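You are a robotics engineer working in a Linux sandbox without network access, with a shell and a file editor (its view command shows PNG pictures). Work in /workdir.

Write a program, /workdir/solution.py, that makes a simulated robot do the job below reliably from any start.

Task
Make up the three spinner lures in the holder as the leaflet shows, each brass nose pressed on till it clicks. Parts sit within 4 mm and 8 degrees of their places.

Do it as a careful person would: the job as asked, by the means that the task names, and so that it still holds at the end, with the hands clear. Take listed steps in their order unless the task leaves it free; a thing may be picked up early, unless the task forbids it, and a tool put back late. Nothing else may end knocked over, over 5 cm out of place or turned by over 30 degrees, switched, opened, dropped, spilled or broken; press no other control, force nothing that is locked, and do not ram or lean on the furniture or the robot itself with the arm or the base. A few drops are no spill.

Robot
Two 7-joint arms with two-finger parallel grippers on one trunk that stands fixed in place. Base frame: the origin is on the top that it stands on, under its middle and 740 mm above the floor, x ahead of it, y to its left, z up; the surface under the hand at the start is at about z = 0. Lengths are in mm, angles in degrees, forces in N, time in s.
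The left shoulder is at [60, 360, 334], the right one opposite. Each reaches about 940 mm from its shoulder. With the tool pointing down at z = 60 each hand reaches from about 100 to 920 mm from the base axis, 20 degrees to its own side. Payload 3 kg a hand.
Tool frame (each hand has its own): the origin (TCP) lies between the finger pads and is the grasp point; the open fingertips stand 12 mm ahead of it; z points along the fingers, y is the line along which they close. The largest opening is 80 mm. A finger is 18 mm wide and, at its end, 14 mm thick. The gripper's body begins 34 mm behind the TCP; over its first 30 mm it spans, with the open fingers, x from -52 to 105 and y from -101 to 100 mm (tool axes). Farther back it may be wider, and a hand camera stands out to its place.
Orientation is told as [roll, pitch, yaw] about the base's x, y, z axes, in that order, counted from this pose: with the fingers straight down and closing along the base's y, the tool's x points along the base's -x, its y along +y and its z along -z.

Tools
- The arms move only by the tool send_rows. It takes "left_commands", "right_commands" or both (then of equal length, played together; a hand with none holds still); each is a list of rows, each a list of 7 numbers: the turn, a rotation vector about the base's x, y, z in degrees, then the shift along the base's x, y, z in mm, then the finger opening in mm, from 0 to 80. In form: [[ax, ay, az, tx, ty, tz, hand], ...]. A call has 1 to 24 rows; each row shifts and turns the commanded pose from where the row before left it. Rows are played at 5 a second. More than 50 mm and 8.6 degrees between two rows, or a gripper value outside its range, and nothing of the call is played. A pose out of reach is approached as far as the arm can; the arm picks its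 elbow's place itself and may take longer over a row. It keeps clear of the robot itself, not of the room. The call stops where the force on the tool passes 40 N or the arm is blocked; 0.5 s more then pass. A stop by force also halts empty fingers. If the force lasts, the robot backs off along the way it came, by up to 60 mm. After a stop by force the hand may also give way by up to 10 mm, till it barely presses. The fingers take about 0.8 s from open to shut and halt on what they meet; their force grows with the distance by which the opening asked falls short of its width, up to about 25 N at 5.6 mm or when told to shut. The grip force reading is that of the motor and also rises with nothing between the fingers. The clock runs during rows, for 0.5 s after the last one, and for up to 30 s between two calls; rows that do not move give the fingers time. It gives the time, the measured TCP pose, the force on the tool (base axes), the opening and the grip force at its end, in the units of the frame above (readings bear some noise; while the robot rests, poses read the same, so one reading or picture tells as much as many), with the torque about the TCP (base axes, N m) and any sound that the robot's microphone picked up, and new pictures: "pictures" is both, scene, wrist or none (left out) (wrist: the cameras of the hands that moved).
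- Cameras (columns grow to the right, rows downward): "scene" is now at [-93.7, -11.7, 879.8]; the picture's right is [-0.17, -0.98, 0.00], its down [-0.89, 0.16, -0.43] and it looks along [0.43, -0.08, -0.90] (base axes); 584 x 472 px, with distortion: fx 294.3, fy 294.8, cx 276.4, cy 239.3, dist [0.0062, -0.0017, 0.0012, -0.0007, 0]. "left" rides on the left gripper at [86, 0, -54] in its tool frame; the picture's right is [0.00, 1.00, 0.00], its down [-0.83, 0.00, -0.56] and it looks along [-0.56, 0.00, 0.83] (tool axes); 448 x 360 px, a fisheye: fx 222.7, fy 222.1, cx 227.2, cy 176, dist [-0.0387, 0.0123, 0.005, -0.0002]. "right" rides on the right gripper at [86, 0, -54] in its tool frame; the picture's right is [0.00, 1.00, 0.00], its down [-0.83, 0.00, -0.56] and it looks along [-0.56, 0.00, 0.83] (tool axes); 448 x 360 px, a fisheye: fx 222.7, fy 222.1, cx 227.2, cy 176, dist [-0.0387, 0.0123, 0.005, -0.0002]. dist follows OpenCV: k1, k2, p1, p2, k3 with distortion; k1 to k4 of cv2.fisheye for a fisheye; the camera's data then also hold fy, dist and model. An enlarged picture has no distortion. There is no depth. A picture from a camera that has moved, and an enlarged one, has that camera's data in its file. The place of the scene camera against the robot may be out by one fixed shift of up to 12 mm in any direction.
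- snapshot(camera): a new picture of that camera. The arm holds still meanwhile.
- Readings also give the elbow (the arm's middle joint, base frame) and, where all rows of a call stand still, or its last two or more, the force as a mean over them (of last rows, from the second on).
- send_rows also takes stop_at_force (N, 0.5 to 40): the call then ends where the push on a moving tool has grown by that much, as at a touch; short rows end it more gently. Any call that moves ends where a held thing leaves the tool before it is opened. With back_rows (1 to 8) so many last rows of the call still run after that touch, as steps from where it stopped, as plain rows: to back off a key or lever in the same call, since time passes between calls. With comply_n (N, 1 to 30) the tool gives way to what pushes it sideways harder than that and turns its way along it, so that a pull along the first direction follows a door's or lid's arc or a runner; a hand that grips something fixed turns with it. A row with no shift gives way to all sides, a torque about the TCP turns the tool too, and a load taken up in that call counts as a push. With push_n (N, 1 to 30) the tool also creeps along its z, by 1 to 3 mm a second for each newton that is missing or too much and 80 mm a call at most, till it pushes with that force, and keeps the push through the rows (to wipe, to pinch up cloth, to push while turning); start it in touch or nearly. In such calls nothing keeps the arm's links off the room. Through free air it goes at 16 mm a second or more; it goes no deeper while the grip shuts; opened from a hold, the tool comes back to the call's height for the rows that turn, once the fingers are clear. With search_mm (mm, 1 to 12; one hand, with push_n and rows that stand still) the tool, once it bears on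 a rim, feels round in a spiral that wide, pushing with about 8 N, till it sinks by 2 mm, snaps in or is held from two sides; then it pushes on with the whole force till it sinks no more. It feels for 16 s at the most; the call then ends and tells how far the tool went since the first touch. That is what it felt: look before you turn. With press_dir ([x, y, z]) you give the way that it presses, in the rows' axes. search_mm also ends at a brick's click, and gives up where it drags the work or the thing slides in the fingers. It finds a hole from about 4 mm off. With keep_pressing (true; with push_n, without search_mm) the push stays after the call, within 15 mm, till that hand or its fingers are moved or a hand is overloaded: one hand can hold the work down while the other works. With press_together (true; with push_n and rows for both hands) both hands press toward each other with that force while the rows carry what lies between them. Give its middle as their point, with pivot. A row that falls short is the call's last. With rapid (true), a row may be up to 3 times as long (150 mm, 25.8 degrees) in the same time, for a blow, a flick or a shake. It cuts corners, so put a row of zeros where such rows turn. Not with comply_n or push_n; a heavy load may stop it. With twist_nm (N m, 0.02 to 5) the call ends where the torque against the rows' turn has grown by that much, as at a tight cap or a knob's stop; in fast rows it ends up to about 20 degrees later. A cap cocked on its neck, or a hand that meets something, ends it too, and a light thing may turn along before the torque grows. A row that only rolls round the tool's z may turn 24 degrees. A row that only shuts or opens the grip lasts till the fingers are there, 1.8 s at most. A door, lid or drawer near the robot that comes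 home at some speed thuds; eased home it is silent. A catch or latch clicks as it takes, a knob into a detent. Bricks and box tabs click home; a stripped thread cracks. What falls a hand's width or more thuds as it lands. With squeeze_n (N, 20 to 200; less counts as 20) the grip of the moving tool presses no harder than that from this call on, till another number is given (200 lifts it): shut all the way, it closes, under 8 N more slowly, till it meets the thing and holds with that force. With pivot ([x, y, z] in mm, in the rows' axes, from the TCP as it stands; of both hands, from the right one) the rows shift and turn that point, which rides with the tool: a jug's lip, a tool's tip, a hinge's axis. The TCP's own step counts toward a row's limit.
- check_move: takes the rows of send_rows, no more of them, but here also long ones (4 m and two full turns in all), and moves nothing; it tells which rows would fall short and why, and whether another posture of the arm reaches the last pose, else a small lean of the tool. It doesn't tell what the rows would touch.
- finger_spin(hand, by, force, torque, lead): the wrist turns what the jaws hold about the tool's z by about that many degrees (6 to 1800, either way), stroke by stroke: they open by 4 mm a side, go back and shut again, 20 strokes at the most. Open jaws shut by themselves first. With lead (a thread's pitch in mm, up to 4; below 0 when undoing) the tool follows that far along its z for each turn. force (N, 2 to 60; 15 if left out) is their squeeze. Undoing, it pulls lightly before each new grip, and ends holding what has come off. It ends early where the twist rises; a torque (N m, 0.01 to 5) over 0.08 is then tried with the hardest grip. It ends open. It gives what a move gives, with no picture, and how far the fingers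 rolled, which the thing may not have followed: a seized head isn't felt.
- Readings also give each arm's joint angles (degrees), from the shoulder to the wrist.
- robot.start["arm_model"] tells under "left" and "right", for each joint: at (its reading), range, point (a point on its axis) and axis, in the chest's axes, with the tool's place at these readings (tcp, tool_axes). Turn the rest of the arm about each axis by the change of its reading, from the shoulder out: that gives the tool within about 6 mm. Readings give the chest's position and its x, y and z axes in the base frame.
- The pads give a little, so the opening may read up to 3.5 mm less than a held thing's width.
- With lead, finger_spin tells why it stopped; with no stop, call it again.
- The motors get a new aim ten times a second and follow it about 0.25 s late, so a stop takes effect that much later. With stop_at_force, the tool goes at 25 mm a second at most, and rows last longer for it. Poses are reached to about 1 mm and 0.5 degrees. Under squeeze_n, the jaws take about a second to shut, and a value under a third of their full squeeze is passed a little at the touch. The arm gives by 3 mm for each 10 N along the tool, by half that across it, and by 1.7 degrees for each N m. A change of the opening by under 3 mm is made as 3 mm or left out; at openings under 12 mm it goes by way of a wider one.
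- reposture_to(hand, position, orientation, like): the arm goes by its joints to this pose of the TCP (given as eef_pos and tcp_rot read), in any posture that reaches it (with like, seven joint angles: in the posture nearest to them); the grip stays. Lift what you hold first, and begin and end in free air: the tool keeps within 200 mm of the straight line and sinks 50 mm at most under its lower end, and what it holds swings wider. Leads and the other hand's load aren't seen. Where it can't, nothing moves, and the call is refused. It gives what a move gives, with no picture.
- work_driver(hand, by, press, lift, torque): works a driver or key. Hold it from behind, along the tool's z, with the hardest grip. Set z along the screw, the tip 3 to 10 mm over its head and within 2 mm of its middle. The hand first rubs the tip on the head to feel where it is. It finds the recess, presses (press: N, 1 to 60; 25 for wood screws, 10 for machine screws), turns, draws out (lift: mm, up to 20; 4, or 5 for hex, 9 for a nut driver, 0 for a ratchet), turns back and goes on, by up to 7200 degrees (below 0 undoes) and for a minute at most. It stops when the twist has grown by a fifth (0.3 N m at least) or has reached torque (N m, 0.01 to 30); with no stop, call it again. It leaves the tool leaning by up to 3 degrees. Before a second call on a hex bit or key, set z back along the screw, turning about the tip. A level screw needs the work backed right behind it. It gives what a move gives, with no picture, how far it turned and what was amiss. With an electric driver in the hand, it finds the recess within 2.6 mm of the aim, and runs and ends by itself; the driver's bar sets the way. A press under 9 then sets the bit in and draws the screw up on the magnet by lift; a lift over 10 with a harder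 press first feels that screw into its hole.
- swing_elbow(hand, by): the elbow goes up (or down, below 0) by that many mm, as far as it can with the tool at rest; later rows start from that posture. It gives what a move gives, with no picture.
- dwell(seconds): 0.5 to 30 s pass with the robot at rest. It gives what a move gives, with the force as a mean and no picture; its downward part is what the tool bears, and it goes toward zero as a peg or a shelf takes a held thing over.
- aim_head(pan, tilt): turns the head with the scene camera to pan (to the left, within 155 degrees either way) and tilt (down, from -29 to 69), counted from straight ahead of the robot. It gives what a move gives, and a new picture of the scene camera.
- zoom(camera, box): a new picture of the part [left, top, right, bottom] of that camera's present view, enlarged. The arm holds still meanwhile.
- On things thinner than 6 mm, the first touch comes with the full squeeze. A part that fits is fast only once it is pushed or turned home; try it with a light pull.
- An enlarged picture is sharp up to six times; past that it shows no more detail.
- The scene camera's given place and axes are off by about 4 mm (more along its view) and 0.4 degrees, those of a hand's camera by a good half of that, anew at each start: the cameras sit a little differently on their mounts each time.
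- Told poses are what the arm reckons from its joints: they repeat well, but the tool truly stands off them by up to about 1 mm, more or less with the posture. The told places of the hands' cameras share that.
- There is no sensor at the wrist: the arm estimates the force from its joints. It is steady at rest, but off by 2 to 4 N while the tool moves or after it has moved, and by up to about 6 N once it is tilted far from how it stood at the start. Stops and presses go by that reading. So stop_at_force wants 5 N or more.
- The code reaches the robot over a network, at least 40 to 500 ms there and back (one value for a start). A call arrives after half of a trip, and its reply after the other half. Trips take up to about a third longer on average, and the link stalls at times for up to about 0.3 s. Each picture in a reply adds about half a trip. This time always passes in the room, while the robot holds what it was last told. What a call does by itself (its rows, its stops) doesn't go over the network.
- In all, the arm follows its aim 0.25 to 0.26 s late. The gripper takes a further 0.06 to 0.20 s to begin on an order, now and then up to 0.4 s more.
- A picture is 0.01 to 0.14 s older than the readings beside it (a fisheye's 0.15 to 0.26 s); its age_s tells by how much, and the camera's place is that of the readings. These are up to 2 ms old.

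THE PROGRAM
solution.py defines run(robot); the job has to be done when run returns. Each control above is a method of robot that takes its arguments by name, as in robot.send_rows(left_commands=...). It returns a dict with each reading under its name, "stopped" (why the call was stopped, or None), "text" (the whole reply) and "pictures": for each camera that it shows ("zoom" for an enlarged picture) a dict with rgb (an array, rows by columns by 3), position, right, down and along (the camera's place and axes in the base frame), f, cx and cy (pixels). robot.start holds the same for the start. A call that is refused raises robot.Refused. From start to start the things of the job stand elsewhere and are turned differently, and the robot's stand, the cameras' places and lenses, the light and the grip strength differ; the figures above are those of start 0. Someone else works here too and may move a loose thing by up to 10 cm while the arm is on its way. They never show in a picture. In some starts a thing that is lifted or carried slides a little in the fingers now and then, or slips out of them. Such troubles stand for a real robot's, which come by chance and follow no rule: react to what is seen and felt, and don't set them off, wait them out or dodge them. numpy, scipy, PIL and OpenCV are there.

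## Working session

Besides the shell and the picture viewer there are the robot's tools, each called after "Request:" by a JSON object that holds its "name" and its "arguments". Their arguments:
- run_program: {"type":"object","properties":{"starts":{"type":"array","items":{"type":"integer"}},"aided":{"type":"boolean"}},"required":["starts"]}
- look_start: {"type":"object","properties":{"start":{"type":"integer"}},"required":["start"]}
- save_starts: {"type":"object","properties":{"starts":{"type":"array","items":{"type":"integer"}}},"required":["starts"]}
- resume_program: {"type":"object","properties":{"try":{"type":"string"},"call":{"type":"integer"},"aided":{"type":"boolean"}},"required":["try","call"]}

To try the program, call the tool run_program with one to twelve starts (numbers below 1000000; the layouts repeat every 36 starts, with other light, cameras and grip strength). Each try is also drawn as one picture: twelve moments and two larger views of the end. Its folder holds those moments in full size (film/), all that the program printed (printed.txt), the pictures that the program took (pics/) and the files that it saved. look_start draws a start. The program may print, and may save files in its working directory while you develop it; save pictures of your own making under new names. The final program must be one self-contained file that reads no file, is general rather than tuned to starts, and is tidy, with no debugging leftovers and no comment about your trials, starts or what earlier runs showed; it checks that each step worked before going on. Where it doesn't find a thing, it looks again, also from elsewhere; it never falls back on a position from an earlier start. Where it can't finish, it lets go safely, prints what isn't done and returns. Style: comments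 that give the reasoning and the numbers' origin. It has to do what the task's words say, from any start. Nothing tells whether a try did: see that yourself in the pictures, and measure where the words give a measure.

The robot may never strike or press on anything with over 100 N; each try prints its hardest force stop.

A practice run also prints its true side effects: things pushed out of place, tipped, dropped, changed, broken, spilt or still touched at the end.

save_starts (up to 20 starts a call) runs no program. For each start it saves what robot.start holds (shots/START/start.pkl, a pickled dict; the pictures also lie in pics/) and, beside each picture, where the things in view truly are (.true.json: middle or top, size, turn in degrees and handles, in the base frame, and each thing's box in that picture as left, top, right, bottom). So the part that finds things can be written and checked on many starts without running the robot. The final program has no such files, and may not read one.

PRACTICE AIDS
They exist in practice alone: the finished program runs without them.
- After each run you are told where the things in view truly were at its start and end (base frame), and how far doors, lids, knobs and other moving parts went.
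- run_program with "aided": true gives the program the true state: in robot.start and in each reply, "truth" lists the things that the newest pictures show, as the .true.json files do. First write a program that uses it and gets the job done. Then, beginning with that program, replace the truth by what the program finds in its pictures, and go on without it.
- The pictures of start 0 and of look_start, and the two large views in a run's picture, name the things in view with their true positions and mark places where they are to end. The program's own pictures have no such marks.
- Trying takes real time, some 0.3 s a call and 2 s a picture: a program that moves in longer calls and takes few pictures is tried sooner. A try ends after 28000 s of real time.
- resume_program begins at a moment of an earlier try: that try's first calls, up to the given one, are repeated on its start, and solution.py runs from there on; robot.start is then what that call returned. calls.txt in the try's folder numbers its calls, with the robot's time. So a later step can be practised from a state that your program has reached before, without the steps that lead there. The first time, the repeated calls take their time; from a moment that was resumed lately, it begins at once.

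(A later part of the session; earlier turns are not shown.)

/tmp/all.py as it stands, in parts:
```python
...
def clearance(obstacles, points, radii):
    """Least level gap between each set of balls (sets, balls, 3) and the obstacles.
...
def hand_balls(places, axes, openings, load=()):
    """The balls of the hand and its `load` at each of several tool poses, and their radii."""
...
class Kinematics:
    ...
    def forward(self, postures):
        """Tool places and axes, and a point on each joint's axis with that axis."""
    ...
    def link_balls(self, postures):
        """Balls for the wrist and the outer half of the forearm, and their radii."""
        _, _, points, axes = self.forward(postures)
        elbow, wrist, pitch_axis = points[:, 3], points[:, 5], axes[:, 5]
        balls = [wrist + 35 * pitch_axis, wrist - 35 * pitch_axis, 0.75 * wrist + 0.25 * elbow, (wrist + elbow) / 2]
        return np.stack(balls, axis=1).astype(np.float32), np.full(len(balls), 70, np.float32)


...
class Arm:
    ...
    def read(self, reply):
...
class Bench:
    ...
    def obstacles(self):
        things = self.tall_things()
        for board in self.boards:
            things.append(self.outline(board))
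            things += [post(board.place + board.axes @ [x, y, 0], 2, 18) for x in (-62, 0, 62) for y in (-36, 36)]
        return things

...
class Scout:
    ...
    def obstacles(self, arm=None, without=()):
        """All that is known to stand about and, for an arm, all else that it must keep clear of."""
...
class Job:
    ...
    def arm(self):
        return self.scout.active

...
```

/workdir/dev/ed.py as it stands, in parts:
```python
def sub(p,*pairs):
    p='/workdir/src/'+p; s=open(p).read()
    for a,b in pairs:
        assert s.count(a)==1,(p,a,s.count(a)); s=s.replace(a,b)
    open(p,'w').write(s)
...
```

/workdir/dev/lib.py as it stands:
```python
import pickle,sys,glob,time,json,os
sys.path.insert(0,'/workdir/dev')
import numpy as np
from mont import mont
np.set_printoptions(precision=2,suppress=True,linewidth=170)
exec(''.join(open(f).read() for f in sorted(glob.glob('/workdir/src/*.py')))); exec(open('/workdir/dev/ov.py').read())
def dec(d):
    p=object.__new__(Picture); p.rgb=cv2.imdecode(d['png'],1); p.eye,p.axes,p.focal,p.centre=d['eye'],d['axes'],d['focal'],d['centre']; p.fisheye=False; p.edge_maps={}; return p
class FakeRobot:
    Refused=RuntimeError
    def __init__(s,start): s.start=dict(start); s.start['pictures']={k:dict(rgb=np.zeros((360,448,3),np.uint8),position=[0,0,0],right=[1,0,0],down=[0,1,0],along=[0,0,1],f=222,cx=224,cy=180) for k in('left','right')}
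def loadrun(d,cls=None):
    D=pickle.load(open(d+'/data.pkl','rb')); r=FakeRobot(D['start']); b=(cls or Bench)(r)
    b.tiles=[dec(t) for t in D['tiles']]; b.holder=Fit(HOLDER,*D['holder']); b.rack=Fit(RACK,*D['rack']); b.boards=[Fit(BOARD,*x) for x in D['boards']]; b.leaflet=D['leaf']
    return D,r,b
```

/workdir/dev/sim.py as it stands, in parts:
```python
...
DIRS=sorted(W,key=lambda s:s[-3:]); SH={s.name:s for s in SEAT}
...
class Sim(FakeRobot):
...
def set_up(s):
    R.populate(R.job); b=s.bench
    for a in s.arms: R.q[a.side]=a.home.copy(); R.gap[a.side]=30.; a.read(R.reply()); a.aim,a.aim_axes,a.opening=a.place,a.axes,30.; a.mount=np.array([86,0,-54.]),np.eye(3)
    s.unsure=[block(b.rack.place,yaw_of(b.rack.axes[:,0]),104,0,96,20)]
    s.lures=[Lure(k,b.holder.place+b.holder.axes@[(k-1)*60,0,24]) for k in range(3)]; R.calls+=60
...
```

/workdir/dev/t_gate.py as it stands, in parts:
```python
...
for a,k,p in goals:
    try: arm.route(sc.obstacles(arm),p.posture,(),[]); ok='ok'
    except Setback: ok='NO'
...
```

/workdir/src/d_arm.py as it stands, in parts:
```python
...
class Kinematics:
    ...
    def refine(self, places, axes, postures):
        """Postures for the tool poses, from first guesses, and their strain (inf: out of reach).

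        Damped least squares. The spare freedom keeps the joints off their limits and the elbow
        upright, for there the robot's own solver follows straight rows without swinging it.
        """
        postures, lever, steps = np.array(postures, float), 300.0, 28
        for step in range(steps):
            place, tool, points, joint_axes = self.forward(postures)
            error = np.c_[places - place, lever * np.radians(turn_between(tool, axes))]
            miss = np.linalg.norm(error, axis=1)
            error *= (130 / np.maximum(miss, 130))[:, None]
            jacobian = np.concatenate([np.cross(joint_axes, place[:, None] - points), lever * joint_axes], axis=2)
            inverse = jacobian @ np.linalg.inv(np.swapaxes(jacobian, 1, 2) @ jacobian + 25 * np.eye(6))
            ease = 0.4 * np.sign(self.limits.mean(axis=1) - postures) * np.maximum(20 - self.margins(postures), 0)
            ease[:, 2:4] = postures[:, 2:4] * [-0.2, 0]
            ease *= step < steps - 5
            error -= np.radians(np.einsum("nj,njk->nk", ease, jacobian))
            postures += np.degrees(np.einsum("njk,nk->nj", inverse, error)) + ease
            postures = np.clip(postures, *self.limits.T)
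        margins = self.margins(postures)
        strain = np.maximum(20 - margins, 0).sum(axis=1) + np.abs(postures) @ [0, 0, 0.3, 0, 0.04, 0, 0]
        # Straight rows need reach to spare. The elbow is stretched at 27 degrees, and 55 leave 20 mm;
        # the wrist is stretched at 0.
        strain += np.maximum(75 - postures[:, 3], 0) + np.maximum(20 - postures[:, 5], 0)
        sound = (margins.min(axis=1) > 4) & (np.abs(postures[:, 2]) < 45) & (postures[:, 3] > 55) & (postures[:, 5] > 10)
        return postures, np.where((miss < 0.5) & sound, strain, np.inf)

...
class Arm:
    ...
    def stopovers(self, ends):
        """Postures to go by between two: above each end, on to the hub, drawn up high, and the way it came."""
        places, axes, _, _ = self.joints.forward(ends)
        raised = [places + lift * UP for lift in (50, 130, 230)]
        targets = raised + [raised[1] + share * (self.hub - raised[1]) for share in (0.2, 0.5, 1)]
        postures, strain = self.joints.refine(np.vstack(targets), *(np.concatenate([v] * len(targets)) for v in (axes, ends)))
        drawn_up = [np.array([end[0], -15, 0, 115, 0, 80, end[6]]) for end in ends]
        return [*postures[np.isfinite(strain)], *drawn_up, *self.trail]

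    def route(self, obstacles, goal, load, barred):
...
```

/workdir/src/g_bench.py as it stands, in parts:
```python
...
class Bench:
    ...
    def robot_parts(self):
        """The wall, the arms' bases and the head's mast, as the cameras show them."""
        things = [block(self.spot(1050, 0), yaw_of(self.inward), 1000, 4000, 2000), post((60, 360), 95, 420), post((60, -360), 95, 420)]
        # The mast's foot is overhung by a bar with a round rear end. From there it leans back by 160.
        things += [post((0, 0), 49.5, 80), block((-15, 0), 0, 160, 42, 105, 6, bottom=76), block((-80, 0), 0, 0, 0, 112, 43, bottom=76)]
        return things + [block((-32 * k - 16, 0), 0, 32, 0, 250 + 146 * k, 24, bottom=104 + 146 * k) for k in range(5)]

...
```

```bash
cd /workdir && cat > dev/t_gate2.py <<'EOF'
import sys; sys.argv=['x']
exec(open('/workdir/dev/sim.py').read().split("if __name__=='__main__'")[0])
P=builtins.print
R=Sim(DIRS[13],0); job=R.job=Job(R); sc=job.scout; sc.set_up(); sc.unsure=[]; b=job.bench; arm=sc.arms[0]
sc.parts=[p for p in R.parts]
Q=np.array(list(itertools.product([100],(-40,-30,-20),[0],(55,70,90,120,150,160,166),(0,-45,-90,-135),range(20,180,20),range(-180,100,45))),float)
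pl,ax,pts,_=arm.joints.forward(Q); H,r=hand_balls(pl,ax,40.); L,rl=arm.joints.link_balls(Q)
B=np.concatenate([H,L],1); rr=np.r_[r,rl]
rho=np.hypot(B[...,0]-60,B[...,1]-360); mastd=np.hypot(60+np.clip(B[...,2]-104,0,730)*160/730,360)-24
gap=(mastd-rho-rr).min(1)
# self clearance: hand against the base column and the upper arm
def seg(p,a,b):
    d=b-a; t=np.clip(((p-a[:,None])*d[:,None]).sum(-1)/(d*d).sum(-1)[:,None],0,1); return np.linalg.norm(p-a[:,None]-t[...,None]*d[:,None],axis=-1)
sh=np.tile([60,360,334.],(len(Q),1)); own=np.minimum((seg(H,sh*[1,1,0],sh)-r).min(1)-95,(seg(H,sh,pts[:,3])-r).min(1)-75)
for k in np.argsort(-np.minimum(gap,own))[:25]: P(Q[k],'gap %.0f own %.0f'%(gap[k],own[k]),pl[k].round(),ax[k,:,2],'top %.0f'%B[k,:,2].max())
P()
for k in [k for k in np.argsort(-np.minimum(gap,own)) if Q[k,3]>100][:25]: P(Q[k],'gap %.0f own %.0f'%(gap[k],own[k]),pl[k].round(),ax[k,:,2],'top %.0f'%B[k,:,2].max())
EOF
time timeout 500 python dev/t_gate2.py
```

```text
[100. -30.   0.  55.   0.  20. -90.] gap 254 own 288 [  45.  276. 1240.] [-0.12 -0.7   0.71] top 1288
[ 100.  -30.    0.   55.    0.   20. -135.] gap 254 own 288 [  45.  276. 1240.] [-0.12 -0.7   0.71] top 1283
[100. -30.   0.  55.   0.  20. -45.] gap 254 own 288 [  45.  276. 1240.] [-0.12 -0.7   0.71] top 1284
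[ 100.  -30.    0.   55.    0.   20. -180.] gap 254 own 288 [  45.  276. 1240.] [-0.12 -0.7   0.71] top 1275
[100. -30.   0.  55.   0.  20.   0.] gap 254 own 288 [  45.  276. 1240.] [-0.12 -0.7   0.71] top 1255
[100. -30.   0.  55.   0.  20.  45.] gap 254 own 288 [  45.  276. 1240.] [-0.12 -0.7   0.71] top 1284
[100. -30.   0.  55.   0.  20.  90.] gap 254 own 288 [  45.  276. 1240.] [-0.12 -0.7   0.71] top 1288
[100. -30.   0.  55. -45.  20. -90.] gap 251 own 282 [  37.  274. 1239.] [ 0.13 -0.65  0.75] top 1282
[ 100.  -30.    0.   55. -135.   60.  -90.] gap 251 own 316 [ 156.  353. 1235.] [0.66 0.23 0.71] top 1284
[ 100.  -40.    0.   70. -135.   60.  -90.] gap 246 own 316 [ 157.  356. 1206.] [0.65 0.17 0.74] top 1250
[ 100.  -40.    0.   70. -135.   40.  -45.] gap 245 own 286 [  98.  305. 1212.] [ 0.45 -0.07  0.89] top 1239
[100. -40.   0.  70. -90.  40. -90.] gap 240 own 299 [ 109.  262. 1189.] [ 0.57 -0.49  0.66] top 1239
[ 100.  -30.    0.   55. -135.   40.  -45.] gap 239 own 286 [  97.  303. 1246.] [0.46 0.01 0.89] top 1273
[ 100.  -40.    0.   70. -135.   60.   45.] gap 237 own 316 [ 156.  355. 1206.] [0.65 0.17 0.74] top 1226
[100. -40.   0.  70. -45.  20. -90.] gap 237 own 282 [  37.  277. 1201.] [ 0.12 -0.71  0.69] top 1253
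[100. -40.   0.  70. -45.  20. -45.] gap 237 own 282 [  37.  277. 1201.] [ 0.12 -0.71  0.69] top 1254
[ 100.  -40.    0.   70.  -45.   20. -180.] gap 237 own 282 [  37.  277. 1202.] [ 0.12 -0.71  0.69] top 1245
[100. -40.   0.  70. -45.  20.  45.] gap 237 own 282 [  37.  277. 1202.] [ 0.12 -0.71  0.69] top 1225
[100. -40.   0.  70.   0.  20. -90.] gap 237 own 288 [  46.  279. 1203.] [-0.13 -0.75  0.64] top 1259
[ 100.  -40.    0.   70.    0.   20. -135.] gap 237 own 288 [  46.  279. 1203.] [-0.13 -0.75  0.64] top 1253
[100. -40.   0.  70.   0.  20. -45.] gap 237 own 288 [  46.  279. 1203.] [-0.13 -0.75  0.64] top 1257
[ 100.  -40.    0.   70.    0.   20. -180.] gap 237 own 288 [  46.  279. 1203.] [-0.13 -0.75  0.64] top 1248
[100. -40.   0.  70.   0.  20.   0.] gap 237 own 288 [  46.  279. 1203.] [-0.13 -0.75  0.64] top 1218
[100. -40.   0.  70.   0.  20.  45.] gap 237 own 288 [  46.  279. 1203.] [-0.13 -0.75  0.64] top 1257
[100. -40.   0.  70.   0.  20.  90.] gap 237 own 288 [  46.  279. 1203.] [-0.13 -0.75  0.64] top 1259

[ 100.  -40.    0.  120. -135.  160. -135.] gap 57 own 183 [159. 299. 855.] [0.41 0.91 0.07] top 963
[ 100.  -40.    0.  120. -135.  160. -180.] gap 57 own 207 [159. 299. 855.] [0.41 0.91 0.07] top 962
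[ 100.  -40.    0.  120. -135.  160.  -90.] gap 57 own 164 [159. 299. 855.] [0.41 0.91 0.07] top 960
[ 100.  -40.    0.  120. -135.  160.  -45.] gap 57 own 167 [159. 299. 855.] [0.41 0.91 0.07] top 954
[ 100.  -40.    0.  120. -135.  160.   90.] gap 57 own 164 [159. 299. 855.] [0.41 0.91 0.07] top 960
[ 100.  -40.    0.  120. -135.  160.    0.] gap 57 own 175 [159. 299. 855.] [0.41 0.91 0.07] top 959
[ 100.  -40.    0.  120. -135.  160.   45.] gap 57 own 173 [159. 299. 855.] [0.41 0.91 0.07] top 905
[ 100.  -40.    0.  120.  -90.  160. -135.] gap 40 own 178 [200. 272. 748.] [ 0.5   0.85 -0.16] top 877
[100. -40.   0. 120. -90. 160. -90.] gap 40 own 149 [200. 272. 748.] [ 0.5   0.85 -0.16] top 878
[ 100.  -40.    0.  120.  -90.  160. -180.] gap 40 own 169 [200. 272. 748.] [ 0.5   0.85 -0.16] top 866
[100. -40.   0. 120. -90. 160. -45.] gap 40 own 148 [200. 272. 748.] [ 0.5   0.85 -0.16] top 871
[100. -40.   0. 120. -90. 160.   0.] gap 40 own 158 [200. 272. 748.] [ 0.5   0.85 -0.16] top 867
[100. -40.   0. 120. -90. 160.  90.] gap 40 own 149 [200. 272. 748.] [ 0.5   0.85 -0.16] top 822
[100. -40.   0. 120. -90. 160.  45.] gap 40 own 159 [200. 272. 748.] [ 0.5   0.85 -0.16] top 869
[ 100.  -40.    0.  120. -135.  140. -135.] gap 36 own 223 [182. 238. 899.] [0.59 0.74 0.31] top 986
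[ 100.  -40.    0.  120. -135.  140.  -90.] gap 36 own 213 [182. 238. 899.] [0.59 0.74 0.31] top 986
[ 100.  -40.    0.  120. -135.  140. -180.] gap 36 own 262 [182. 238. 899.] [0.59 0.74 0.31] top 982
[ 100.  -40.    0.  120. -135.  140.  -45.] gap 36 own 219 [182. 238. 899.] [0.59 0.74 0.31] top 985
[ 100.  -40.    0.  120. -135.  140.    0.] gap 36 own 212 [183. 238. 899.] [0.59 0.74 0.31] top 988
[ 100.  -40.    0.  120. -135.  140.   90.] gap 36 own 213 [182. 238. 899.] [0.59 0.74 0.31] top 986
[ 100.  -40.    0.  120. -135.  140.   45.] gap 36 own 213 [183. 238. 899.] [0.59 0.74 0.31] top 937
[100. -40.   0. 160. -45. 160. -90.] gap 32 own 39 [160. 304. 497.] [0.4  0.88 0.26] top 583
[100. -40.   0. 120. -45. 160. -90.] gap 30 own 129 [153. 262. 642.] [ 0.39  0.83 -0.4 ] top 801
[ 100.  -40.    0.  120.  -45.  160. -135.] gap 30 own 141 [153. 262. 642.] [ 0.39  0.83 -0.4 ] top 801
[100. -40.   0. 120. -45. 160. -45.] gap 30 own 126 [153. 262. 642.] [ 0.39  0.83 -0.4 ] top 801
real	0m2.851s
user	0m2.162s
sys	0m0.870s
```

```bash
cd /workdir && sed -i 's/range(20,180,20)/range(20,180,10)/; s/(55,70,90,120,150,160,166)/(55,70,80,90,105,120,135,150,160,168)/; s/(0,-45,-90,-135)/(0,-30,-60,-90)/' dev/t_gate2.py && sed -i '/^for k in/d' dev/t_gate2.py && cat >> dev/t_gate2.py <<'EOF'
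for k in [k for k in np.argsort(-np.minimum(gap,own)) if ax[k,2,2]<-.6][:22]: P(Q[k],'gap %.0f own %.0f'%(gap[k],own[k]),pl[k].round(),ax[k,:,2],'top %.0f'%B[k,:,2].max())
P()
for k in [k for k in np.argsort(-np.minimum(gap,own)) if ax[k,2,2]<-.6 and Q[k,3]>140][:22]: P(Q[k],'gap %.0f own %.0f'%(gap[k],own[k]),pl[k].round(),ax[k,:,2],'top %.0f'%B[k,:,2].max())
EOF
time timeout 500 python dev/t_gate2.py
```

```text
[100. -40.   0.  55.   0. 120. -90.] gap 197 own 214 [ 45. 273. 937.] [-0.12 -0.7  -0.71] top 1114
[ 100.  -40.    0.   55.    0.  130. -180.] gap 197 own 236 [ 48. 291. 902.] [-0.1  -0.56 -0.82] top 1107
[ 100.  -40.    0.   55.    0.  120. -135.] gap 197 own 213 [ 45. 273. 937.] [-0.12 -0.7  -0.71] top 1114
[100. -40.   0.  55.   0. 120.  90.] gap 197 own 214 [ 45. 273. 937.] [-0.12 -0.7  -0.71] top 1114
[100. -40.   0.  55.   0. 130.  45.] gap 197 own 198 [ 48. 291. 902.] [-0.1  -0.56 -0.82] top 1107
[ 100.  -40.    0.   55.    0.  140. -180.] gap 197 own 209 [ 52. 314. 871.] [-0.07 -0.42 -0.91] top 1098
[ 100.  -40.    0.   55.    0.  120. -180.] gap 197 own 264 [ 45. 273. 937.] [-0.12 -0.7  -0.71] top 1114
[100. -40.   0.  55.   0. 120.  45.] gap 197 own 219 [ 45. 273. 937.] [-0.12 -0.7  -0.71] top 1114
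[100. -40.   0.  55.   0. 120.   0.] gap 197 own 214 [ 45. 273. 937.] [-0.12 -0.7  -0.71] top 1114
[100. -40.   0.  55.   0. 120. -45.] gap 197 own 219 [ 45. 273. 937.] [-0.12 -0.7  -0.71] top 1114
[100. -40.   0.  55.   0. 130. -45.] gap 197 own 197 [ 48. 291. 902.] [-0.1  -0.56 -0.82] top 1107
[100. -40.   0.  55.   0. 130.   0.] gap 197 own 195 [ 48. 291. 902.] [-0.1  -0.56 -0.82] top 1107
[100. -40.   0.  70.   0. 130.   0.] gap 199 own 195 [ 37. 228. 838.] [-0.06 -0.34 -0.94] top 1073
[ 100.  -40.    0.   55.    0.  130. -135.] gap 197 own 190 [ 48. 291. 902.] [-0.1  -0.56 -0.82] top 1107
[100. -40.   0.  55. -30. 130. -90.] gap 187 own 189 [159. 299. 910.] [ 0.29 -0.53 -0.79] top 1108
[ 100.  -40.    0.   55.  -30.  130. -135.] gap 187 own 199 [159. 299. 910.] [ 0.29 -0.53 -0.79] top 1108
[ 100.  -40.    0.   55.  -30.  140. -180.] gap 187 own 211 [155. 322. 878.] [ 0.26 -0.39 -0.88] top 1099
[100. -40.   0.  55. -30. 130. -45.] gap 187 own 195 [158. 299. 910.] [ 0.29 -0.53 -0.79] top 1108
[100. -40.   0.  55. -30. 130.  90.] gap 187 own 189 [159. 299. 910.] [ 0.29 -0.53 -0.79] top 1108
[100. -40.   0.  55. -30. 130.  45.] gap 187 own 197 [159. 299. 910.] [ 0.29 -0.53 -0.79] top 1108
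[100. -40.   0.  55. -30. 130.   0.] gap 187 own 196 [158. 299. 910.] [ 0.29 -0.53 -0.79] top 1108
[ 100.  -40.    0.   55.  -30.  120. -135.] gap 187 own 222 [160. 282. 945.] [ 0.32 -0.66 -0.68] top 1114

[ 100.  -40.    0.  168.    0.  100. -180.] gap 2 own 10 [ 40. 243. 254.] [ 0.13  0.73 -0.67] top 543
[100. -40.   0. 168. -30.  90. -90.] gap 1 own 8 [132. 172. 262.] [ 0.58  0.44 -0.68] top 543
[100. -40.   0. 168. -30.  90. -45.] gap 1 own 12 [132. 172. 262.] [ 0.58  0.44 -0.68] top 543
[ 100.  -40.    0.  168.  -30.   90. -135.] gap 1 own 62 [132. 172. 262.] [ 0.58  0.44 -0.68] top 543
[100. -40.   0. 168. -30.  90.   0.] gap 1 own 13 [132. 172. 262.] [ 0.58  0.44 -0.68] top 543
[ 100.  -40.    0.  168.  -30.   90. -180.] gap 1 own 26 [132. 172. 262.] [ 0.58  0.44 -0.68] top 543
[100. -40.   0. 168. -30.  90.  45.] gap 1 own 12 [132. 172. 262.] [ 0.58  0.44 -0.68] top 543
[100. -40.   0. 168. -30.  90.  90.] gap 1 own 18 [132. 172. 262.] [ 0.58  0.44 -0.68] top 543
[100. -40.   0. 168. -30.  80.  45.] gap 1 own 28 [116. 137. 253.] [ 0.55  0.3  -0.78] top 543
[100. -40.   0. 168. -30.  80.   0.] gap 0 own 29 [116. 137. 253.] [ 0.55  0.3  -0.78] top 543
[100. -40.   0. 168.   0.  70.   0.] gap -0 own 48 [ 19. 130. 234.] [ 0.05  0.3  -0.95] top 543
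[ 100.  -40.    0.  168.    0.   90. -135.] gap -1 own 6 [ 33. 207. 240.] [ 0.11  0.61 -0.79] top 543
[100. -40.   0. 168.   0.  90. -45.] gap -1 own 13 [ 33. 207. 240.] [ 0.11  0.61 -0.79] top 543
[ 100.  -40.    0.  168.    0.   90. -180.] gap -1 own 44 [ 33. 207. 240.] [ 0.11  0.61 -0.79] top 543
[100. -40.   0. 168.   0.  90.   0.] gap -2 own 10 [ 33. 207. 240.] [ 0.11  0.61 -0.79] top 543
[100. -40.   0. 168.   0.  90.  45.] gap -2 own 13 [ 33. 207. 240.] [ 0.11  0.61 -0.79] top 543
[100. -40.   0. 168.   0.  80. -90.] gap -2 own 22 [ 26. 169. 234.] [ 0.08  0.46 -0.88] top 543
[ 100.  -40.    0.  168.    0.   80. -135.] gap -2 own 26 [ 26. 169. 234.] [ 0.08  0.46 -0.88] top 543
[100. -40.   0. 168.   0.  90.  90.] gap -2 own -2 [ 33. 207. 240.] [ 0.11  0.61 -0.79] top 543
[100. -40.   0. 168.   0.  80. -45.] gap -2 own 34 [ 26. 169. 234.] [ 0.08  0.46 -0.88] top 543
[ 100.  -40.    0.  168.    0.   80. -180.] gap -2 own 71 [ 26. 169. 234.] [ 0.08  0.46 -0.88] top 543
[100. -40.   0. 168.   0.  80.   0.] gap -2 own 27 [ 26. 169. 234.] [ 0.08  0.46 -0.88] top 543
real	0m7.095s
user	0m4.585s
sys	0m2.679s
```

```bash
cd /workdir && cat > /tmp/e.py <<'EOF'
exec(open('/workdir/dev/ed.py').read())
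sub('d_arm.py',
('''        return [*postures[np.isfinite(strain)], *drawn_up, *self.trail]
''','''        # The mast stands at 100 to 120 degrees of the first joint. The hand gets past it only high above its base.
        past_mast = [np.array([*joints, end[6]]) for end in ends if end[0] > 100
                     for joints in ([70, -30, 0, 80, 0, 130], [150, -30, 0, 80, 0, 130], [150, -35, 0, 150, 0, 65], [150, *end[1:6]])]
        return [*postures[np.isfinite(strain)], *drawn_up, *past_mast, *self.trail]
'''))
EOF
python /tmp/e.py; sed -i "s/try: arm.route(sc.obstacles(arm),p.posture,(),\[\]); ok='ok'/try: rt=arm.route(sc.obstacles(arm),p.posture,(),[]); ok='ok '+str([(int(q[0]),int(q[1])) for q in rt[1:-1]])/" dev/t_gate.py;  time timeout 500 python dev/t_gate.py | tail -42
```

```text
[90, -40, 0, 168, 0, 52, 0] [ 59.95  58.54 250.68] tilt [-0. -0. -1.] elbow [ 60.1  499.92 629.02] wrist [ 60.07 146.51 457.61]
[90, -35, 0, 165, 0, 40, 0] [ 59.95   3.88 267.94] tilt [-0.   -0.17 -0.98] elbow [ 60.1  473.67 640.09] wrist [ 60.07 126.45 456.45]
[90, -30, 0, 160, 0, 30, 0] [ 59.95 -54.11 300.83] tilt [-0.   -0.34 -0.94] elbow [ 60.09 446.55 648.83] wrist [ 60.07  99.34 465.19]
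(-54, 70) grip NO left cost 77 room 3.8 yaw -255 tilt 50 nw [ 15 -94] q [ 127.    8.   -0.  169. -126.   48.   -3.]
(-54, 70) grip NO left cost 81 room 3.9 yaw 90 tilt 45 nw [ 16 -92] q [ 119.    6.   -0.  170. -149.   41.   -4.]
(-54, 70) grip NO left cost 91 room 6.8 yaw -255 tilt 50 nw [ 17 -97] q [ 128.    8.   -0.  169. -125.   48.   -3.]
(-54, 70) view NO left cost 80 room 15.0 yaw -90 tilt -30 nw [  31 -107] q [ 113.    5.    0.  166. -148.   22. -190.]
(-54, 70) view ok [(150, -30)] left cost 103 room 15.0 yaw -210 tilt 45 nw [ -21 -207] q [146.   1.   5. 155. -44.  60. -24.]
(-54, 70) view NO left cost 105 room 14.4 yaw -240 tilt 45 nw [  27 -146] q [138.   4.   0. 169. -95.  44. -10.]
(-20, 65) view ok [] left cost 102 room 15.0 yaw 0 tilt 45 nw [119  27] q [ 63.  -3.  -0. 160.  48.  58.  24.]
(-20, 65) view ok [] left cost 114 room 13.5 yaw -180 tilt -30 nw [94  2] q [  77.  -18.   -0.  168.   42.   46. -137.]
(-20, 65) view ok [(150, -30)] left cost 135 room 2.8 yaw -210 tilt 45 nw [   0 -180] q [145.  -3.   2. 160. -47.  58. -24.]
(-90, 75) grip NO left cost 39 room 13.8 yaw -255 tilt 50 nw [  -9 -120] q [ 133.    9.   -0.  166. -118.   48.   -5.]
(-90, 75) grip NO left cost 54 room 4.6 yaw 90 tilt 45 nw [  -9 -118] q [ 126.    7.   -0.  167. -140.   40.   -6.]
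(-90, 75) grip NO left cost 58 room 7.8 yaw -255 tilt 45 nw [  -8 -122] q [ 130.    8.   -0.  165. -119.   41.   -8.]
(-90, 75) view ok [(32, -40), (150, -30), (150, -35), (150, 11)] left cost 73 room 6.3 yaw -240 tilt 45 nw [  -1 -154] q [140.  12.  -0. 163. -95.  44.  -8.]
(-90, 75) view ok [(70, -30), (150, -30), (150, -35), (150, 6)] left cost 77 room 15.0 yaw -90 tilt -30 nw [   9 -136] q [ 121.    6.   -1.  164. -139.   22. -193.]
(-90, 75) view ok [(32, -40), (150, -30), (150, -35), (150, 6)] left cost 77 room 5.5 yaw 90 tilt 30 nw [   9 -136] q [ 120.    6.   -0.  164. -138.   22.  -13.]
(-60, 110) grip ok [(32, -40), (150, -30), (150, -35), (150, 9)] left cost 36 room 15.0 yaw -225 tilt 50 nw [  35 -124] q [138.  10.   0. 165. -83.  50.  -7.]
(-60, 110) grip NO left cost 37 room 13.1 yaw -225 tilt 45 nw [  35 -122] q [134.   7.   0. 166. -85.  45.  -9.]
(-60, 110) grip NO left cost 39 room 15.0 yaw -90 tilt -30 nw [  35 -120] q [ 116.    3.   -0.  167. -145.   22. -191.]
(-60, 110) view ok [(150, -30)] left cost 88 room 15.0 yaw -210 tilt 45 nw [  12 -206] q [147.   4.   5. 159. -47.  56. -17.]
(-60, 110) view ok [(150, -30)] left cost 108 room 15.0 yaw -210 tilt 45 nw [   3 -240] q [149.  -1.   9. 157. -39.  62. -21.]
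(-60, 110) view ok [(32, -40), (150, -30)] left cost 110 room 14.4 yaw -210 tilt 30 nw [  13 -205] q [145. -18.   1. 167. -35.  50. -37.]
(-110, 120) grip ok [(32, -40), (150, -30), (150, 14)] left cost 30 room 9.9 yaw -210 tilt 50 nw [   6 -166] q [145.  15.   1. 155. -58.  55. -11.]
(-110, 120) grip ok [(32, -40), (150, -30), (150, 9)] left cost 31 room 15.0 yaw -225 tilt 45 nw [   7 -165] q [143.  10.   0. 161. -74.  47. -12.]
(-110, 120) grip ok [(150, -30), (150, 6)] left cost 32 room 12.0 yaw -225 tilt 36 nw [   7 -163] q [136.   7.   0. 164. -76.  37. -16.]
(-110, 120) view ok [(32, -40), (150, -30)] left cost 54 room 15.0 yaw -210 tilt 45 nw [  -3 -200] q [145.  16.   3. 154. -54.  51. -11.]
(-110, 120) view ok [(150, -30), (150, 5)] left cost 65 room 15.0 yaw -240 tilt 30 nw [  14 -189] q [135.   5.   0. 166. -90.  29. -18.]
(-110, 120) view ok [(32, -40), (150, -30), (150, 11)] left cost 68 room 15.0 yaw -240 tilt 45 nw [  17 -200] q [146.  11.   4. 164. -85.  46.  -7.]
(-30, 150) grip ok [(32, -40), (150, -30), (150, 10)] left cost 37 room 9.8 yaw -195 tilt 50 nw [  83 -130] q [137.  10.   0. 164. -54.  53.  -6.]
(-30, 150) grip ok [(32, -40), (150, -30), (150, 7)] left cost 38 room 9.9 yaw -195 tilt 45 nw [  84 -129] q [134.   7.   0. 166. -56.  48.  -7.]
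(-30, 150) grip ok [(32, -40), (150, -30), (150, 12)] left cost 88 room 2.0 yaw -180 tilt 50 nw [  80 -133] q [135.  12.   0. 160. -41.  56.  -7.]
(-30, 150) view ok [(150, -30)] left cost 118 room 15.0 yaw -210 tilt 45 nw [  53 -247] q [151.  -7.  13. 164. -35.  61. -20.]
(10, 70) view ok [] left cost 90 room 6.9 yaw 0 tilt 45 nw [119  20] q [ 64.   4.  -0. 160.  52.  54.  19.]
(10, 70) view ok [] left cost 93 room 15.0 yaw -30 tilt 45 nw [89 77] q [ 68.  11.   0. 140.  28.  70.  19.]
(10, 70) view ok [] left cost 99 room 15.0 yaw 0 tilt 45 nw [144  45] q [ 58.  -2.  -0. 158.  43.  60.  23.]
(-130, 60) grip ok [(32, -40), (150, -30), (150, -35), (150, 12)] left cost 67 room 3.9 yaw -255 tilt 50 nw [ -46 -141] q [ 137.   12.   -0.  160. -112.   47.   -9.]
(-130, 60) grip ok [(32, -40), (150, -30), (150, -35), (150, 12)] left cost 82 room 6.9 yaw -255 tilt 50 nw [ -44 -143] q [ 138.   12.   -0.  160. -111.   47.   -9.]
(-130, 60) view ok [(32, -40), (150, -30), (142, -15), (150, 14)] left cost 64 room 7.6 yaw -240 tilt 45 nw [ -39 -172] q [142.  15.  -0. 157. -89.  44. -12.]
(-130, 60) view ok [(32, -40), (150, -30), (150, -35), (150, 10)] left cost 68 room 15.0 yaw 90 tilt 45 nw [ -22 -162] q [ 136.   11.   -0.  164. -130.   42.   -5.]
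(-130, 60) view ok [(150, -30), (150, 9)] left cost 72 room 15.0 yaw -240 tilt 45 nw [ -34 -192] q [145.  10.   2. 159. -82.  46. -16.]
real	0m42.558s
user	0m42.029s
sys	0m0.559s
```

```bash
cd /workdir && cat > dev/t_gate3.py <<'EOF'
import sys; sys.argv=['x']
exec(open('/workdir/dev/sim.py').read().split("if __name__=='__main__'")[0])
P=builtins.print
R=Sim(DIRS[13],0); job=R.job=Job(R); sc=job.scout; sc.set_up(); sc.unsure=[]; b=job.bench; arm=sc.arms[0]
sc.parts=[p for p in R.parts]; obs=sc.obstacles(arm)
def cl(Q):
    pl,ax,pts,_=arm.joints.forward(Q); H,r=hand_balls(pl,ax,30.); L,rl=arm.joints.link_balls(Q)
    out=[]
    for k in range(len(Q)):
        c=[(min(clearance([t],H[k:k+1],r)[0],clearance([t],L[k:k+1],rl)[0]),i,'L' if clearance([t],L[k:k+1],rl)[0]<clearance([t],H[k:k+1],r)[0] else 'H') for i,t in enumerate(obs)]; out.append('%.0f:%d%s'%min(c))
    return out
for g in ([127,8,0,169,-126,48,-3],[119,6,0,170,-149,41,-4],[116,3,0,167,-145,22,-191]):
    g=np.array(g,float); path=[[150,-30,0,80,0,130,g[6]],[150,-35,0,150,0,65,g[6]],[150,*g[1:]],g]
    for a,c in zip(path,path[1:]): P(cl(np.linspace(a,c,10)))
    path=[[150,-30,0,80,0,130,g[6]],[150,0,0,135,*g[4:]],[150,*g[1:]]]
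    for a,c in zip(path,path[1:]): P('  ',cl(np.linspace(a,c,10)))
    P('  ',cl(np.linspace(path[1],g,10)))
for i in range(12): P(i,obs[i])
EOF
python dev/t_gate3.py
```

```text
['15:0H', '15:0H', '15:0H', '15:0H', '15:0H', '15:0H', '15:0H', '15:0H', '15:0H', '15:0H']
['15:0H', '15:0H', '15:0H', '15:0H', '15:0H', '15:0H', '15:0H', '4:1L', '9:1L', '12:1L']
['12:1L', '12:1L', '12:1L', '12:1L', '12:1L', '12:1L', '12:1L', '12:1L', '12:1L', '12:1L']
   ['15:0H', '15:0H', '-10:10H', '-23:10H', '14:10H', '15:0H', '15:0H', '15:0H', '15:0H', '15:0H']
   ['15:0H', '15:0H', '15:0H', '15:0H', '15:0H', '15:0H', '15:0H', '15:0H', '15:0H', '12:1L']
   ['15:0H', '15:0H', '15:0H', '3:10H', '-24:10H', '-26:10H', '-25:10H', '-19:10H', '-5:9H', '12:1L']
['15:0H', '15:0H', '15:0H', '15:0H', '15:0H', '15:0H', '15:0H', '15:0H', '15:0H', '15:0H']
['15:0H', '15:0H', '15:0H', '15:0H', '15:0H', '15:0H', '15:0H', '-3:1L', '2:1L', '5:1L']
['5:1L', '5:1L', '5:1L', '5:1L', '5:1L', '5:1L', '5:1L', '5:1L', '5:1L', '5:1L']
   ['15:0H', '15:0H', '-19:10H', '-27:10H', '7:10H', '15:0H', '15:0H', '15:0H', '15:0H', '15:0H']
   ['15:0H', '15:0H', '15:0H', '15:0H', '15:0H', '15:0H', '15:0H', '15:0H', '15:0H', '5:1L']
   ['15:0H', '15:0H', '15:0H', '2:10H', '-26:10H', '-28:9H', '-28:10H', '-26:8H', '-7:7H', '5:1L']
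['15:0H', '15:0H', '15:0H', '15:0H', '15:0H', '15:0H', '15:0H', '15:0H', '15:0H', '15:0H']
['15:0H', '15:0H', '15:0H', '15:0H', '15:0H', '15:0H', '15:0H', '15:0H', '4:1L', '8:1L']
['8:1L', '8:1L', '8:1L', '8:1L', '8:1L', '8:1L', '8:1L', '8:1L', '8:1L', '8:1L']
   ['15:0H', '15:0H', '-15:10H', '-18:10H', '15:0H', '15:0H', '15:0H', '15:0H', '15:0H', '15:0H']
   ['15:0H', '15:0H', '15:0H', '15:0H', '15:0H', '15:0H', '15:0H', '15:0H', '15:0H', '8:1L']
   ['15:0H', '15:0H', '15:0H', '8:10H', '-24:10H', '-23:9H', '-10:8H', '7:7H', '15:0H', '8:1L']
0 Obstacle(x=742.462120245875, y=742.4621202458749, cos=0.7071067811865476, sin=0.7071067811865475, half_length=500.0, half_width=2000.0, top=2000.0, rounding=0.0, bottom=0.0)
1 Obstacle(x=60.0, y=360.0, cos=1.0, sin=0.0, half_length=0.0, half_width=0.0, top=420.0, rounding=95.0, bottom=0.0)
2 Obstacle(x=60.0, y=-360.0, cos=1.0, sin=0.0, half_length=0.0, half_width=0.0, top=420.0, rounding=95.0, bottom=0.0)
3 Obstacle(x=0.0, y=0.0, cos=1.0, sin=0.0, half_length=0.0, half_width=0.0, top=80.0, rounding=49.5, bottom=0.0)
4 Obstacle(x=-15.0, y=0.0, cos=1.0, sin=0.0, half_length=80.0, half_width=21.0, top=105.0, rounding=6.0, bottom=76.0)
5 Obstacle(x=-80.0, y=0.0, cos=1.0, sin=0.0, half_length=0.0, half_width=0.0, top=112.0, rounding=43.0, bottom=76.0)
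6 Obstacle(x=-16.0, y=0.0, cos=1.0, sin=0.0, half_length=16.0, half_width=0.0, top=250.0, rounding=24.0, bottom=104.0)
7 Obstacle(x=-48.0, y=0.0, cos=1.0, sin=0.0, half_length=16.0, half_width=0.0, top=396.0, rounding=24.0, bottom=250.0)
8 Obstacle(x=-80.0, y=0.0, cos=1.0, sin=0.0, half_length=16.0, half_width=0.0, top=542.0, rounding=24.0, bottom=396.0)
9 Obstacle(x=-112.0, y=0.0, cos=1.0, sin=0.0, half_length=16.0, half_width=0.0, top=688.0, rounding=24.0, bottom=542.0)
10 Obstacle(x=-144.0, y=0.0, cos=1.0, sin=0.0, half_length=16.0, half_width=0.0, top=834.0, rounding=24.0, bottom=688.0)
11 Obstacle(x=275.1025022907961, y=-149.15019069067455, cos=0.7075284529557927, sin=-0.7066848578100303, half_length=78.0, half_width=24.0, top=24.0, rounding=0.0, bottom=0.0)
```

```bash
cd /workdir && cat > /tmp/e.py <<'EOF'
exec(open('/workdir/dev/ed.py').read())
sub('d_arm.py',
('''        past_mast = [np.array([*joints, end[6]]) for end in ends if end[0] > 100
                     for joints in ([70, -30, 0, 80, 0, 130], [150, -30, 0, 80, 0, 130], [150, -35, 0, 150, 0, 65], [150, *end[1:6]])]
''','''        past_mast = [np.array([*joints, end[6]]) for end in ends if end[0] > 100
                     for joints in ([60, -35, 0, 75, 0, 135], [155, -35, 0, 75, 0, 135], [155, -35, 0, 145, 0, 70],
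                                    [155, -15, 0, 150, *end[4:6]], [155, *end[1:6]])]
'''))
EOF
python /tmp/e.py; time timeout 500 python dev/t_gate.py | tail -40 | cut -c1-170
```

```text
[90, -30, 0, 160, 0, 30, 0] [ 59.95 -54.11 300.83] tilt [-0.   -0.34 -0.94] elbow [ 60.09 446.55 648.83] wrist [ 60.07  99.34 465.19]
(-54, 70) grip ok [(155, -35), (155, -35), (155, -15), (155, 7)] left cost 77 room 3.8 yaw -255 tilt 50 nw [ 15 -94] q [ 127.    8.   -0.  169. -126.   48.   -3.]
(-54, 70) grip ok [(155, -35), (155, -35), (155, -15), (155, 5)] left cost 81 room 3.9 yaw 90 tilt 45 nw [ 16 -92] q [ 119.    6.   -0.  170. -149.   41.   -4.]
(-54, 70) grip ok [(155, -35), (155, -35), (155, -15), (155, 7)] left cost 91 room 6.8 yaw -255 tilt 50 nw [ 17 -97] q [ 128.    8.   -0.  169. -125.   48.   -3.]
(-54, 70) view ok [(155, -35), (155, -35), (155, 5)] left cost 80 room 15.0 yaw -90 tilt -30 nw [  31 -107] q [ 113.    5.    0.  166. -148.   22. -190.]
(-54, 70) view ok [(155, -35)] left cost 103 room 15.0 yaw -210 tilt 45 nw [ -21 -207] q [146.   1.   5. 155. -44.  60. -24.]
(-54, 70) view ok [(155, -35), (155, -15)] left cost 105 room 14.4 yaw -240 tilt 45 nw [  27 -146] q [138.   4.   0. 169. -95.  44. -10.]
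(-20, 65) view ok [] left cost 102 room 15.0 yaw 0 tilt 45 nw [119  27] q [ 63.  -3.  -0. 160.  48.  58.  24.]
(-20, 65) view ok [] left cost 114 room 13.5 yaw -180 tilt -30 nw [94  2] q [  77.  -18.   -0.  168.   42.   46. -137.]
(-20, 65) view ok [(155, -35)] left cost 135 room 2.8 yaw -210 tilt 45 nw [   0 -180] q [145.  -3.   2. 160. -47.  58. -24.]
(-90, 75) grip ok [(155, -35), (155, 9)] left cost 39 room 13.8 yaw -255 tilt 50 nw [  -9 -120] q [ 133.    9.   -0.  166. -118.   48.   -5.]
(-90, 75) grip ok [(155, -35), (155, -35), (155, -15), (155, 7)] left cost 54 room 4.6 yaw 90 tilt 45 nw [  -9 -118] q [ 126.    7.   -0.  167. -140.   40.   -6.]
(-90, 75) grip ok [(155, -35), (155, 7)] left cost 58 room 7.8 yaw -255 tilt 45 nw [  -8 -122] q [ 130.    8.   -0.  165. -119.   41.   -8.]
(-90, 75) view ok [(155, -35), (155, 11)] left cost 73 room 6.3 yaw -240 tilt 45 nw [  -1 -154] q [140.  12.  -0. 163. -95.  44.  -8.]
(-90, 75) view ok [(155, -35), (155, -35), (155, -15)] left cost 77 room 15.0 yaw -90 tilt -30 nw [   9 -136] q [ 121.    6.   -1.  164. -139.   22. -193.]
(-90, 75) view ok [(155, -35), (155, -35), (155, 6)] left cost 77 room 5.5 yaw 90 tilt 30 nw [   9 -136] q [ 120.    6.   -0.  164. -138.   22.  -13.]
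(-60, 110) grip ok [(155, -35), (155, -15)] left cost 36 room 15.0 yaw -225 tilt 50 nw [  35 -124] q [138.  10.   0. 165. -83.  50.  -7.]
(-60, 110) grip ok [(155, -35), (155, 7)] left cost 37 room 13.1 yaw -225 tilt 45 nw [  35 -122] q [134.   7.   0. 166. -85.  45.  -9.]
(-60, 110) grip ok [(155, -35), (155, -35), (155, -15)] left cost 39 room 15.0 yaw -90 tilt -30 nw [  35 -120] q [ 116.    3.   -0.  167. -145.   22. -191.]
(-60, 110) view ok [(155, -35)] left cost 88 room 15.0 yaw -210 tilt 45 nw [  12 -206] q [147.   4.   5. 159. -47.  56. -17.]
(-60, 110) view ok [(155, -35)] left cost 108 room 15.0 yaw -210 tilt 45 nw [   3 -240] q [149.  -1.   9. 157. -39.  62. -21.]
(-60, 110) view ok [(155, -35)] left cost 110 room 14.4 yaw -210 tilt 30 nw [  13 -205] q [145. -18.   1. 167. -35.  50. -37.]
(-110, 120) grip ok [(155, -35), (155, 14)] left cost 30 room 9.9 yaw -210 tilt 50 nw [   6 -166] q [145.  15.   1. 155. -58.  55. -11.]
(-110, 120) grip ok [(155, -35), (155, 9)] left cost 31 room 15.0 yaw -225 tilt 45 nw [   7 -165] q [143.  10.   0. 161. -74.  47. -12.]
(-110, 120) grip ok [(155, -35), (155, -15)] left cost 32 room 12.0 yaw -225 tilt 36 nw [   7 -163] q [136.   7.   0. 164. -76.  37. -16.]
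(-110, 120) view ok [(155, -35)] left cost 54 room 15.0 yaw -210 tilt 45 nw [  -3 -200] q [145.  16.   3. 154. -54.  51. -11.]
(-110, 120) view ok [(155, -35), (155, -15)] left cost 65 room 15.0 yaw -240 tilt 30 nw [  14 -189] q [135.   5.   0. 166. -90.  29. -18.]
(-110, 120) view ok [(155, -35)] left cost 68 room 15.0 yaw -240 tilt 45 nw [  17 -200] q [146.  11.   4. 164. -85.  46.  -7.]
(-30, 150) grip ok [(155, -35), (155, 10)] left cost 37 room 9.8 yaw -195 tilt 50 nw [  83 -130] q [137.  10.   0. 164. -54.  53.  -6.]
(-30, 150) grip ok [(155, -35), (155, 7)] left cost 38 room 9.9 yaw -195 tilt 45 nw [  84 -129] q [134.   7.   0. 166. -56.  48.  -7.]
(-30, 150) grip ok [(155, -35), (155, 12)] left cost 88 room 2.0 yaw -180 tilt 50 nw [  80 -133] q [135.  12.   0. 160. -41.  56.  -7.]
(-30, 150) view ok [(155, -35)] left cost 118 room 15.0 yaw -210 tilt 45 nw [  53 -247] q [151.  -7.  13. 164. -35.  61. -20.]
(10, 70) view ok [] left cost 90 room 6.9 yaw 0 tilt 45 nw [119  20] q [ 64.   4.  -0. 160.  52.  54.  19.]
(10, 70) view ok [] left cost 93 room 15.0 yaw -30 tilt 45 nw [89 77] q [ 68.  11.   0. 140.  28.  70.  19.]
(10, 70) view ok [] left cost 99 room 15.0 yaw 0 tilt 45 nw [144  45] q [ 58.  -2.  -0. 158.  43.  60.  23.]
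(-130, 60) grip ok [(155, -35), (155, 12)] left cost 67 room 3.9 yaw -255 tilt 50 nw [ -46 -141] q [ 137.   12.   -0.  160. -112.   47.   -9.]
(-130, 60) grip ok [(155, -35), (155, 12)] left cost 82 room 6.9 yaw -255 tilt 50 nw [ -44 -143] q [ 138.   12.   -0.  160. -111.   47.   -9.]
(-130, 60) view ok [(155, -35), (155, 14)] left cost 64 room 7.6 yaw -240 tilt 45 nw [ -39 -172] q [142.  15.  -0. 157. -89.  44. -12.]
(-130, 60) view ok [(155, -35), (155, 10)] left cost 68 room 15.0 yaw 90 tilt 45 nw [ -22 -162] q [ 136.   11.   -0.  164. -130.   42.   -5.]
(-130, 60) view ok [(155, -35)] left cost 72 room 15.0 yaw -240 tilt 45 nw [ -34 -192] q [145.  10.   2. 159. -82.  46. -16.]
real	0m43.451s
user	0m43.251s
sys	0m0.387s
```

```bash
cd /workdir && cat > /tmp/e.py <<'EOF'
exec(open('/workdir/dev/ed.py').read())
sub('d_arm.py',
('''        strain += np.maximum(75 - postures[:, 3], 0) + np.maximum(20 - postures[:, 5], 0)
''','''        strain += np.maximum(75 - postures[:, 3], 0) + np.maximum(20 - postures[:, 5], 0)
        strain += 40 * (postures[:, 0] > 110)  # the way past the mast is long
'''))
sub('g_bench.py',('''bottom=104 + 146 * k) for k in range(5)]''','''bottom=104 + 146 * k) for k in range(6)]'''),
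('''From there it leans back by 160.''','''From there it leans back by 32 in 146.'''))
EOF
python /tmp/e.py; ./mk.sh dev/hook.py; (AT=-54,70 V=1 PREP=1 timeout 300 python dev/sim.py 13:0 2>&1 | cut -c1-220 | head -40)
```

```text
[169] PRINT moving the yellow small bead to where there is more room
[184] pick small bead tilt 0 [ 11 -88] open 19 left cost 117 room 3.8 yaw -255 tilt 50 nw [ 15 -94] q [ 127.    8.   -0.  169. -126.   48.   -3.]
[200]   to left cost 50 room 10.1 yaw 0 tilt 45 nw [-40 170] q [ 75.  31.  -0. 122.  55.  57.  31.]
13 0 FAIL calls 209 pics 34 picks 1 cpu 36 MB 212 | moving the yellow small bead to where there is more room; dear small bead [ 11 -88] 117 r3.8; CAP
```

Request:
{"name": "run_program", "arguments": {"starts": [373], "aided": true}}

```text
start 373: the program ran to its end; ended at 2330 s after 1401 calls; force stops 0; side effects: none; picture: runs/042_start373/film.png
truly, at the start (base frame, mm): yellow lure body middle [380.0, -110.0, 49.0], turned -50.0 degrees; big red bead middle [289.0, -262.0, 7.0], turned -3.0 degrees; gold propeller middle [191.0, 41.0, 17.0], turned -122.0 degrees; green lure body middle [313.0, -31.0, 49.0], turned -50.0 degrees; big orange bead middle [115.0, -99.0, 7.0], turned 17.0 degrees; silver propeller middle [385.0, -7.0, 5.0], turned -27.0 degrees; small white bead middle [262.0, -400.0, 6.0], turned 106.0 degrees; blue lure body middle [347.0, -70.0, 49.0], turned -50.0 degrees; big pink bead middle [279.0, 56.0, 7.0], turned -179.0 degrees; gold propeller middle [148.0, 108.0, 17.0], turned -171.0 degrees; brass nose middle [555.0, -388.0, 7.0], turned -129.0 degrees; brass nose middle [225.0, 17.0, 19.0], turned -9.0 degrees; brass nose middle [543.0, -209.0, 7.0], turned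 -94.0 degrees; leaflet middle [560.0, 9.0, 133.0], turned -44.0 degrees; bead board middle [477.0, -279.0, 9.0], turned -45.0 degrees; lure body rack middle [347.0, -70.0, 9.0], turned -50.0 degrees
truly, at the end (base frame, mm): yellow lure body middle [233.0, -106.0, 51.0], turned 162.0 degrees; silver propeller middle [276.0, -148.0, 65.0], turned 135.0 degrees; blue lure body middle [319.0, -191.0, 51.0], turned 67.0 degrees; brass nose middle [233.0, -106.0, 96.0], turned 133.0 degrees; brass nose middle [217.0, 1.0, 6.0], turned -63.0 degrees; brass nose middle [276.0, -148.0, 96.0], turned 136.0 degrees
no arm finds a way there
no arm finds a way there
the nose is no longer where it was
no room to take the brass nose
no room to take the brass nose
no room to take the brass nose
no room to take the brass nose
The yellow lure is done.
The green lure is done.
The blue lure is not done: no room to take the brass nose.
```

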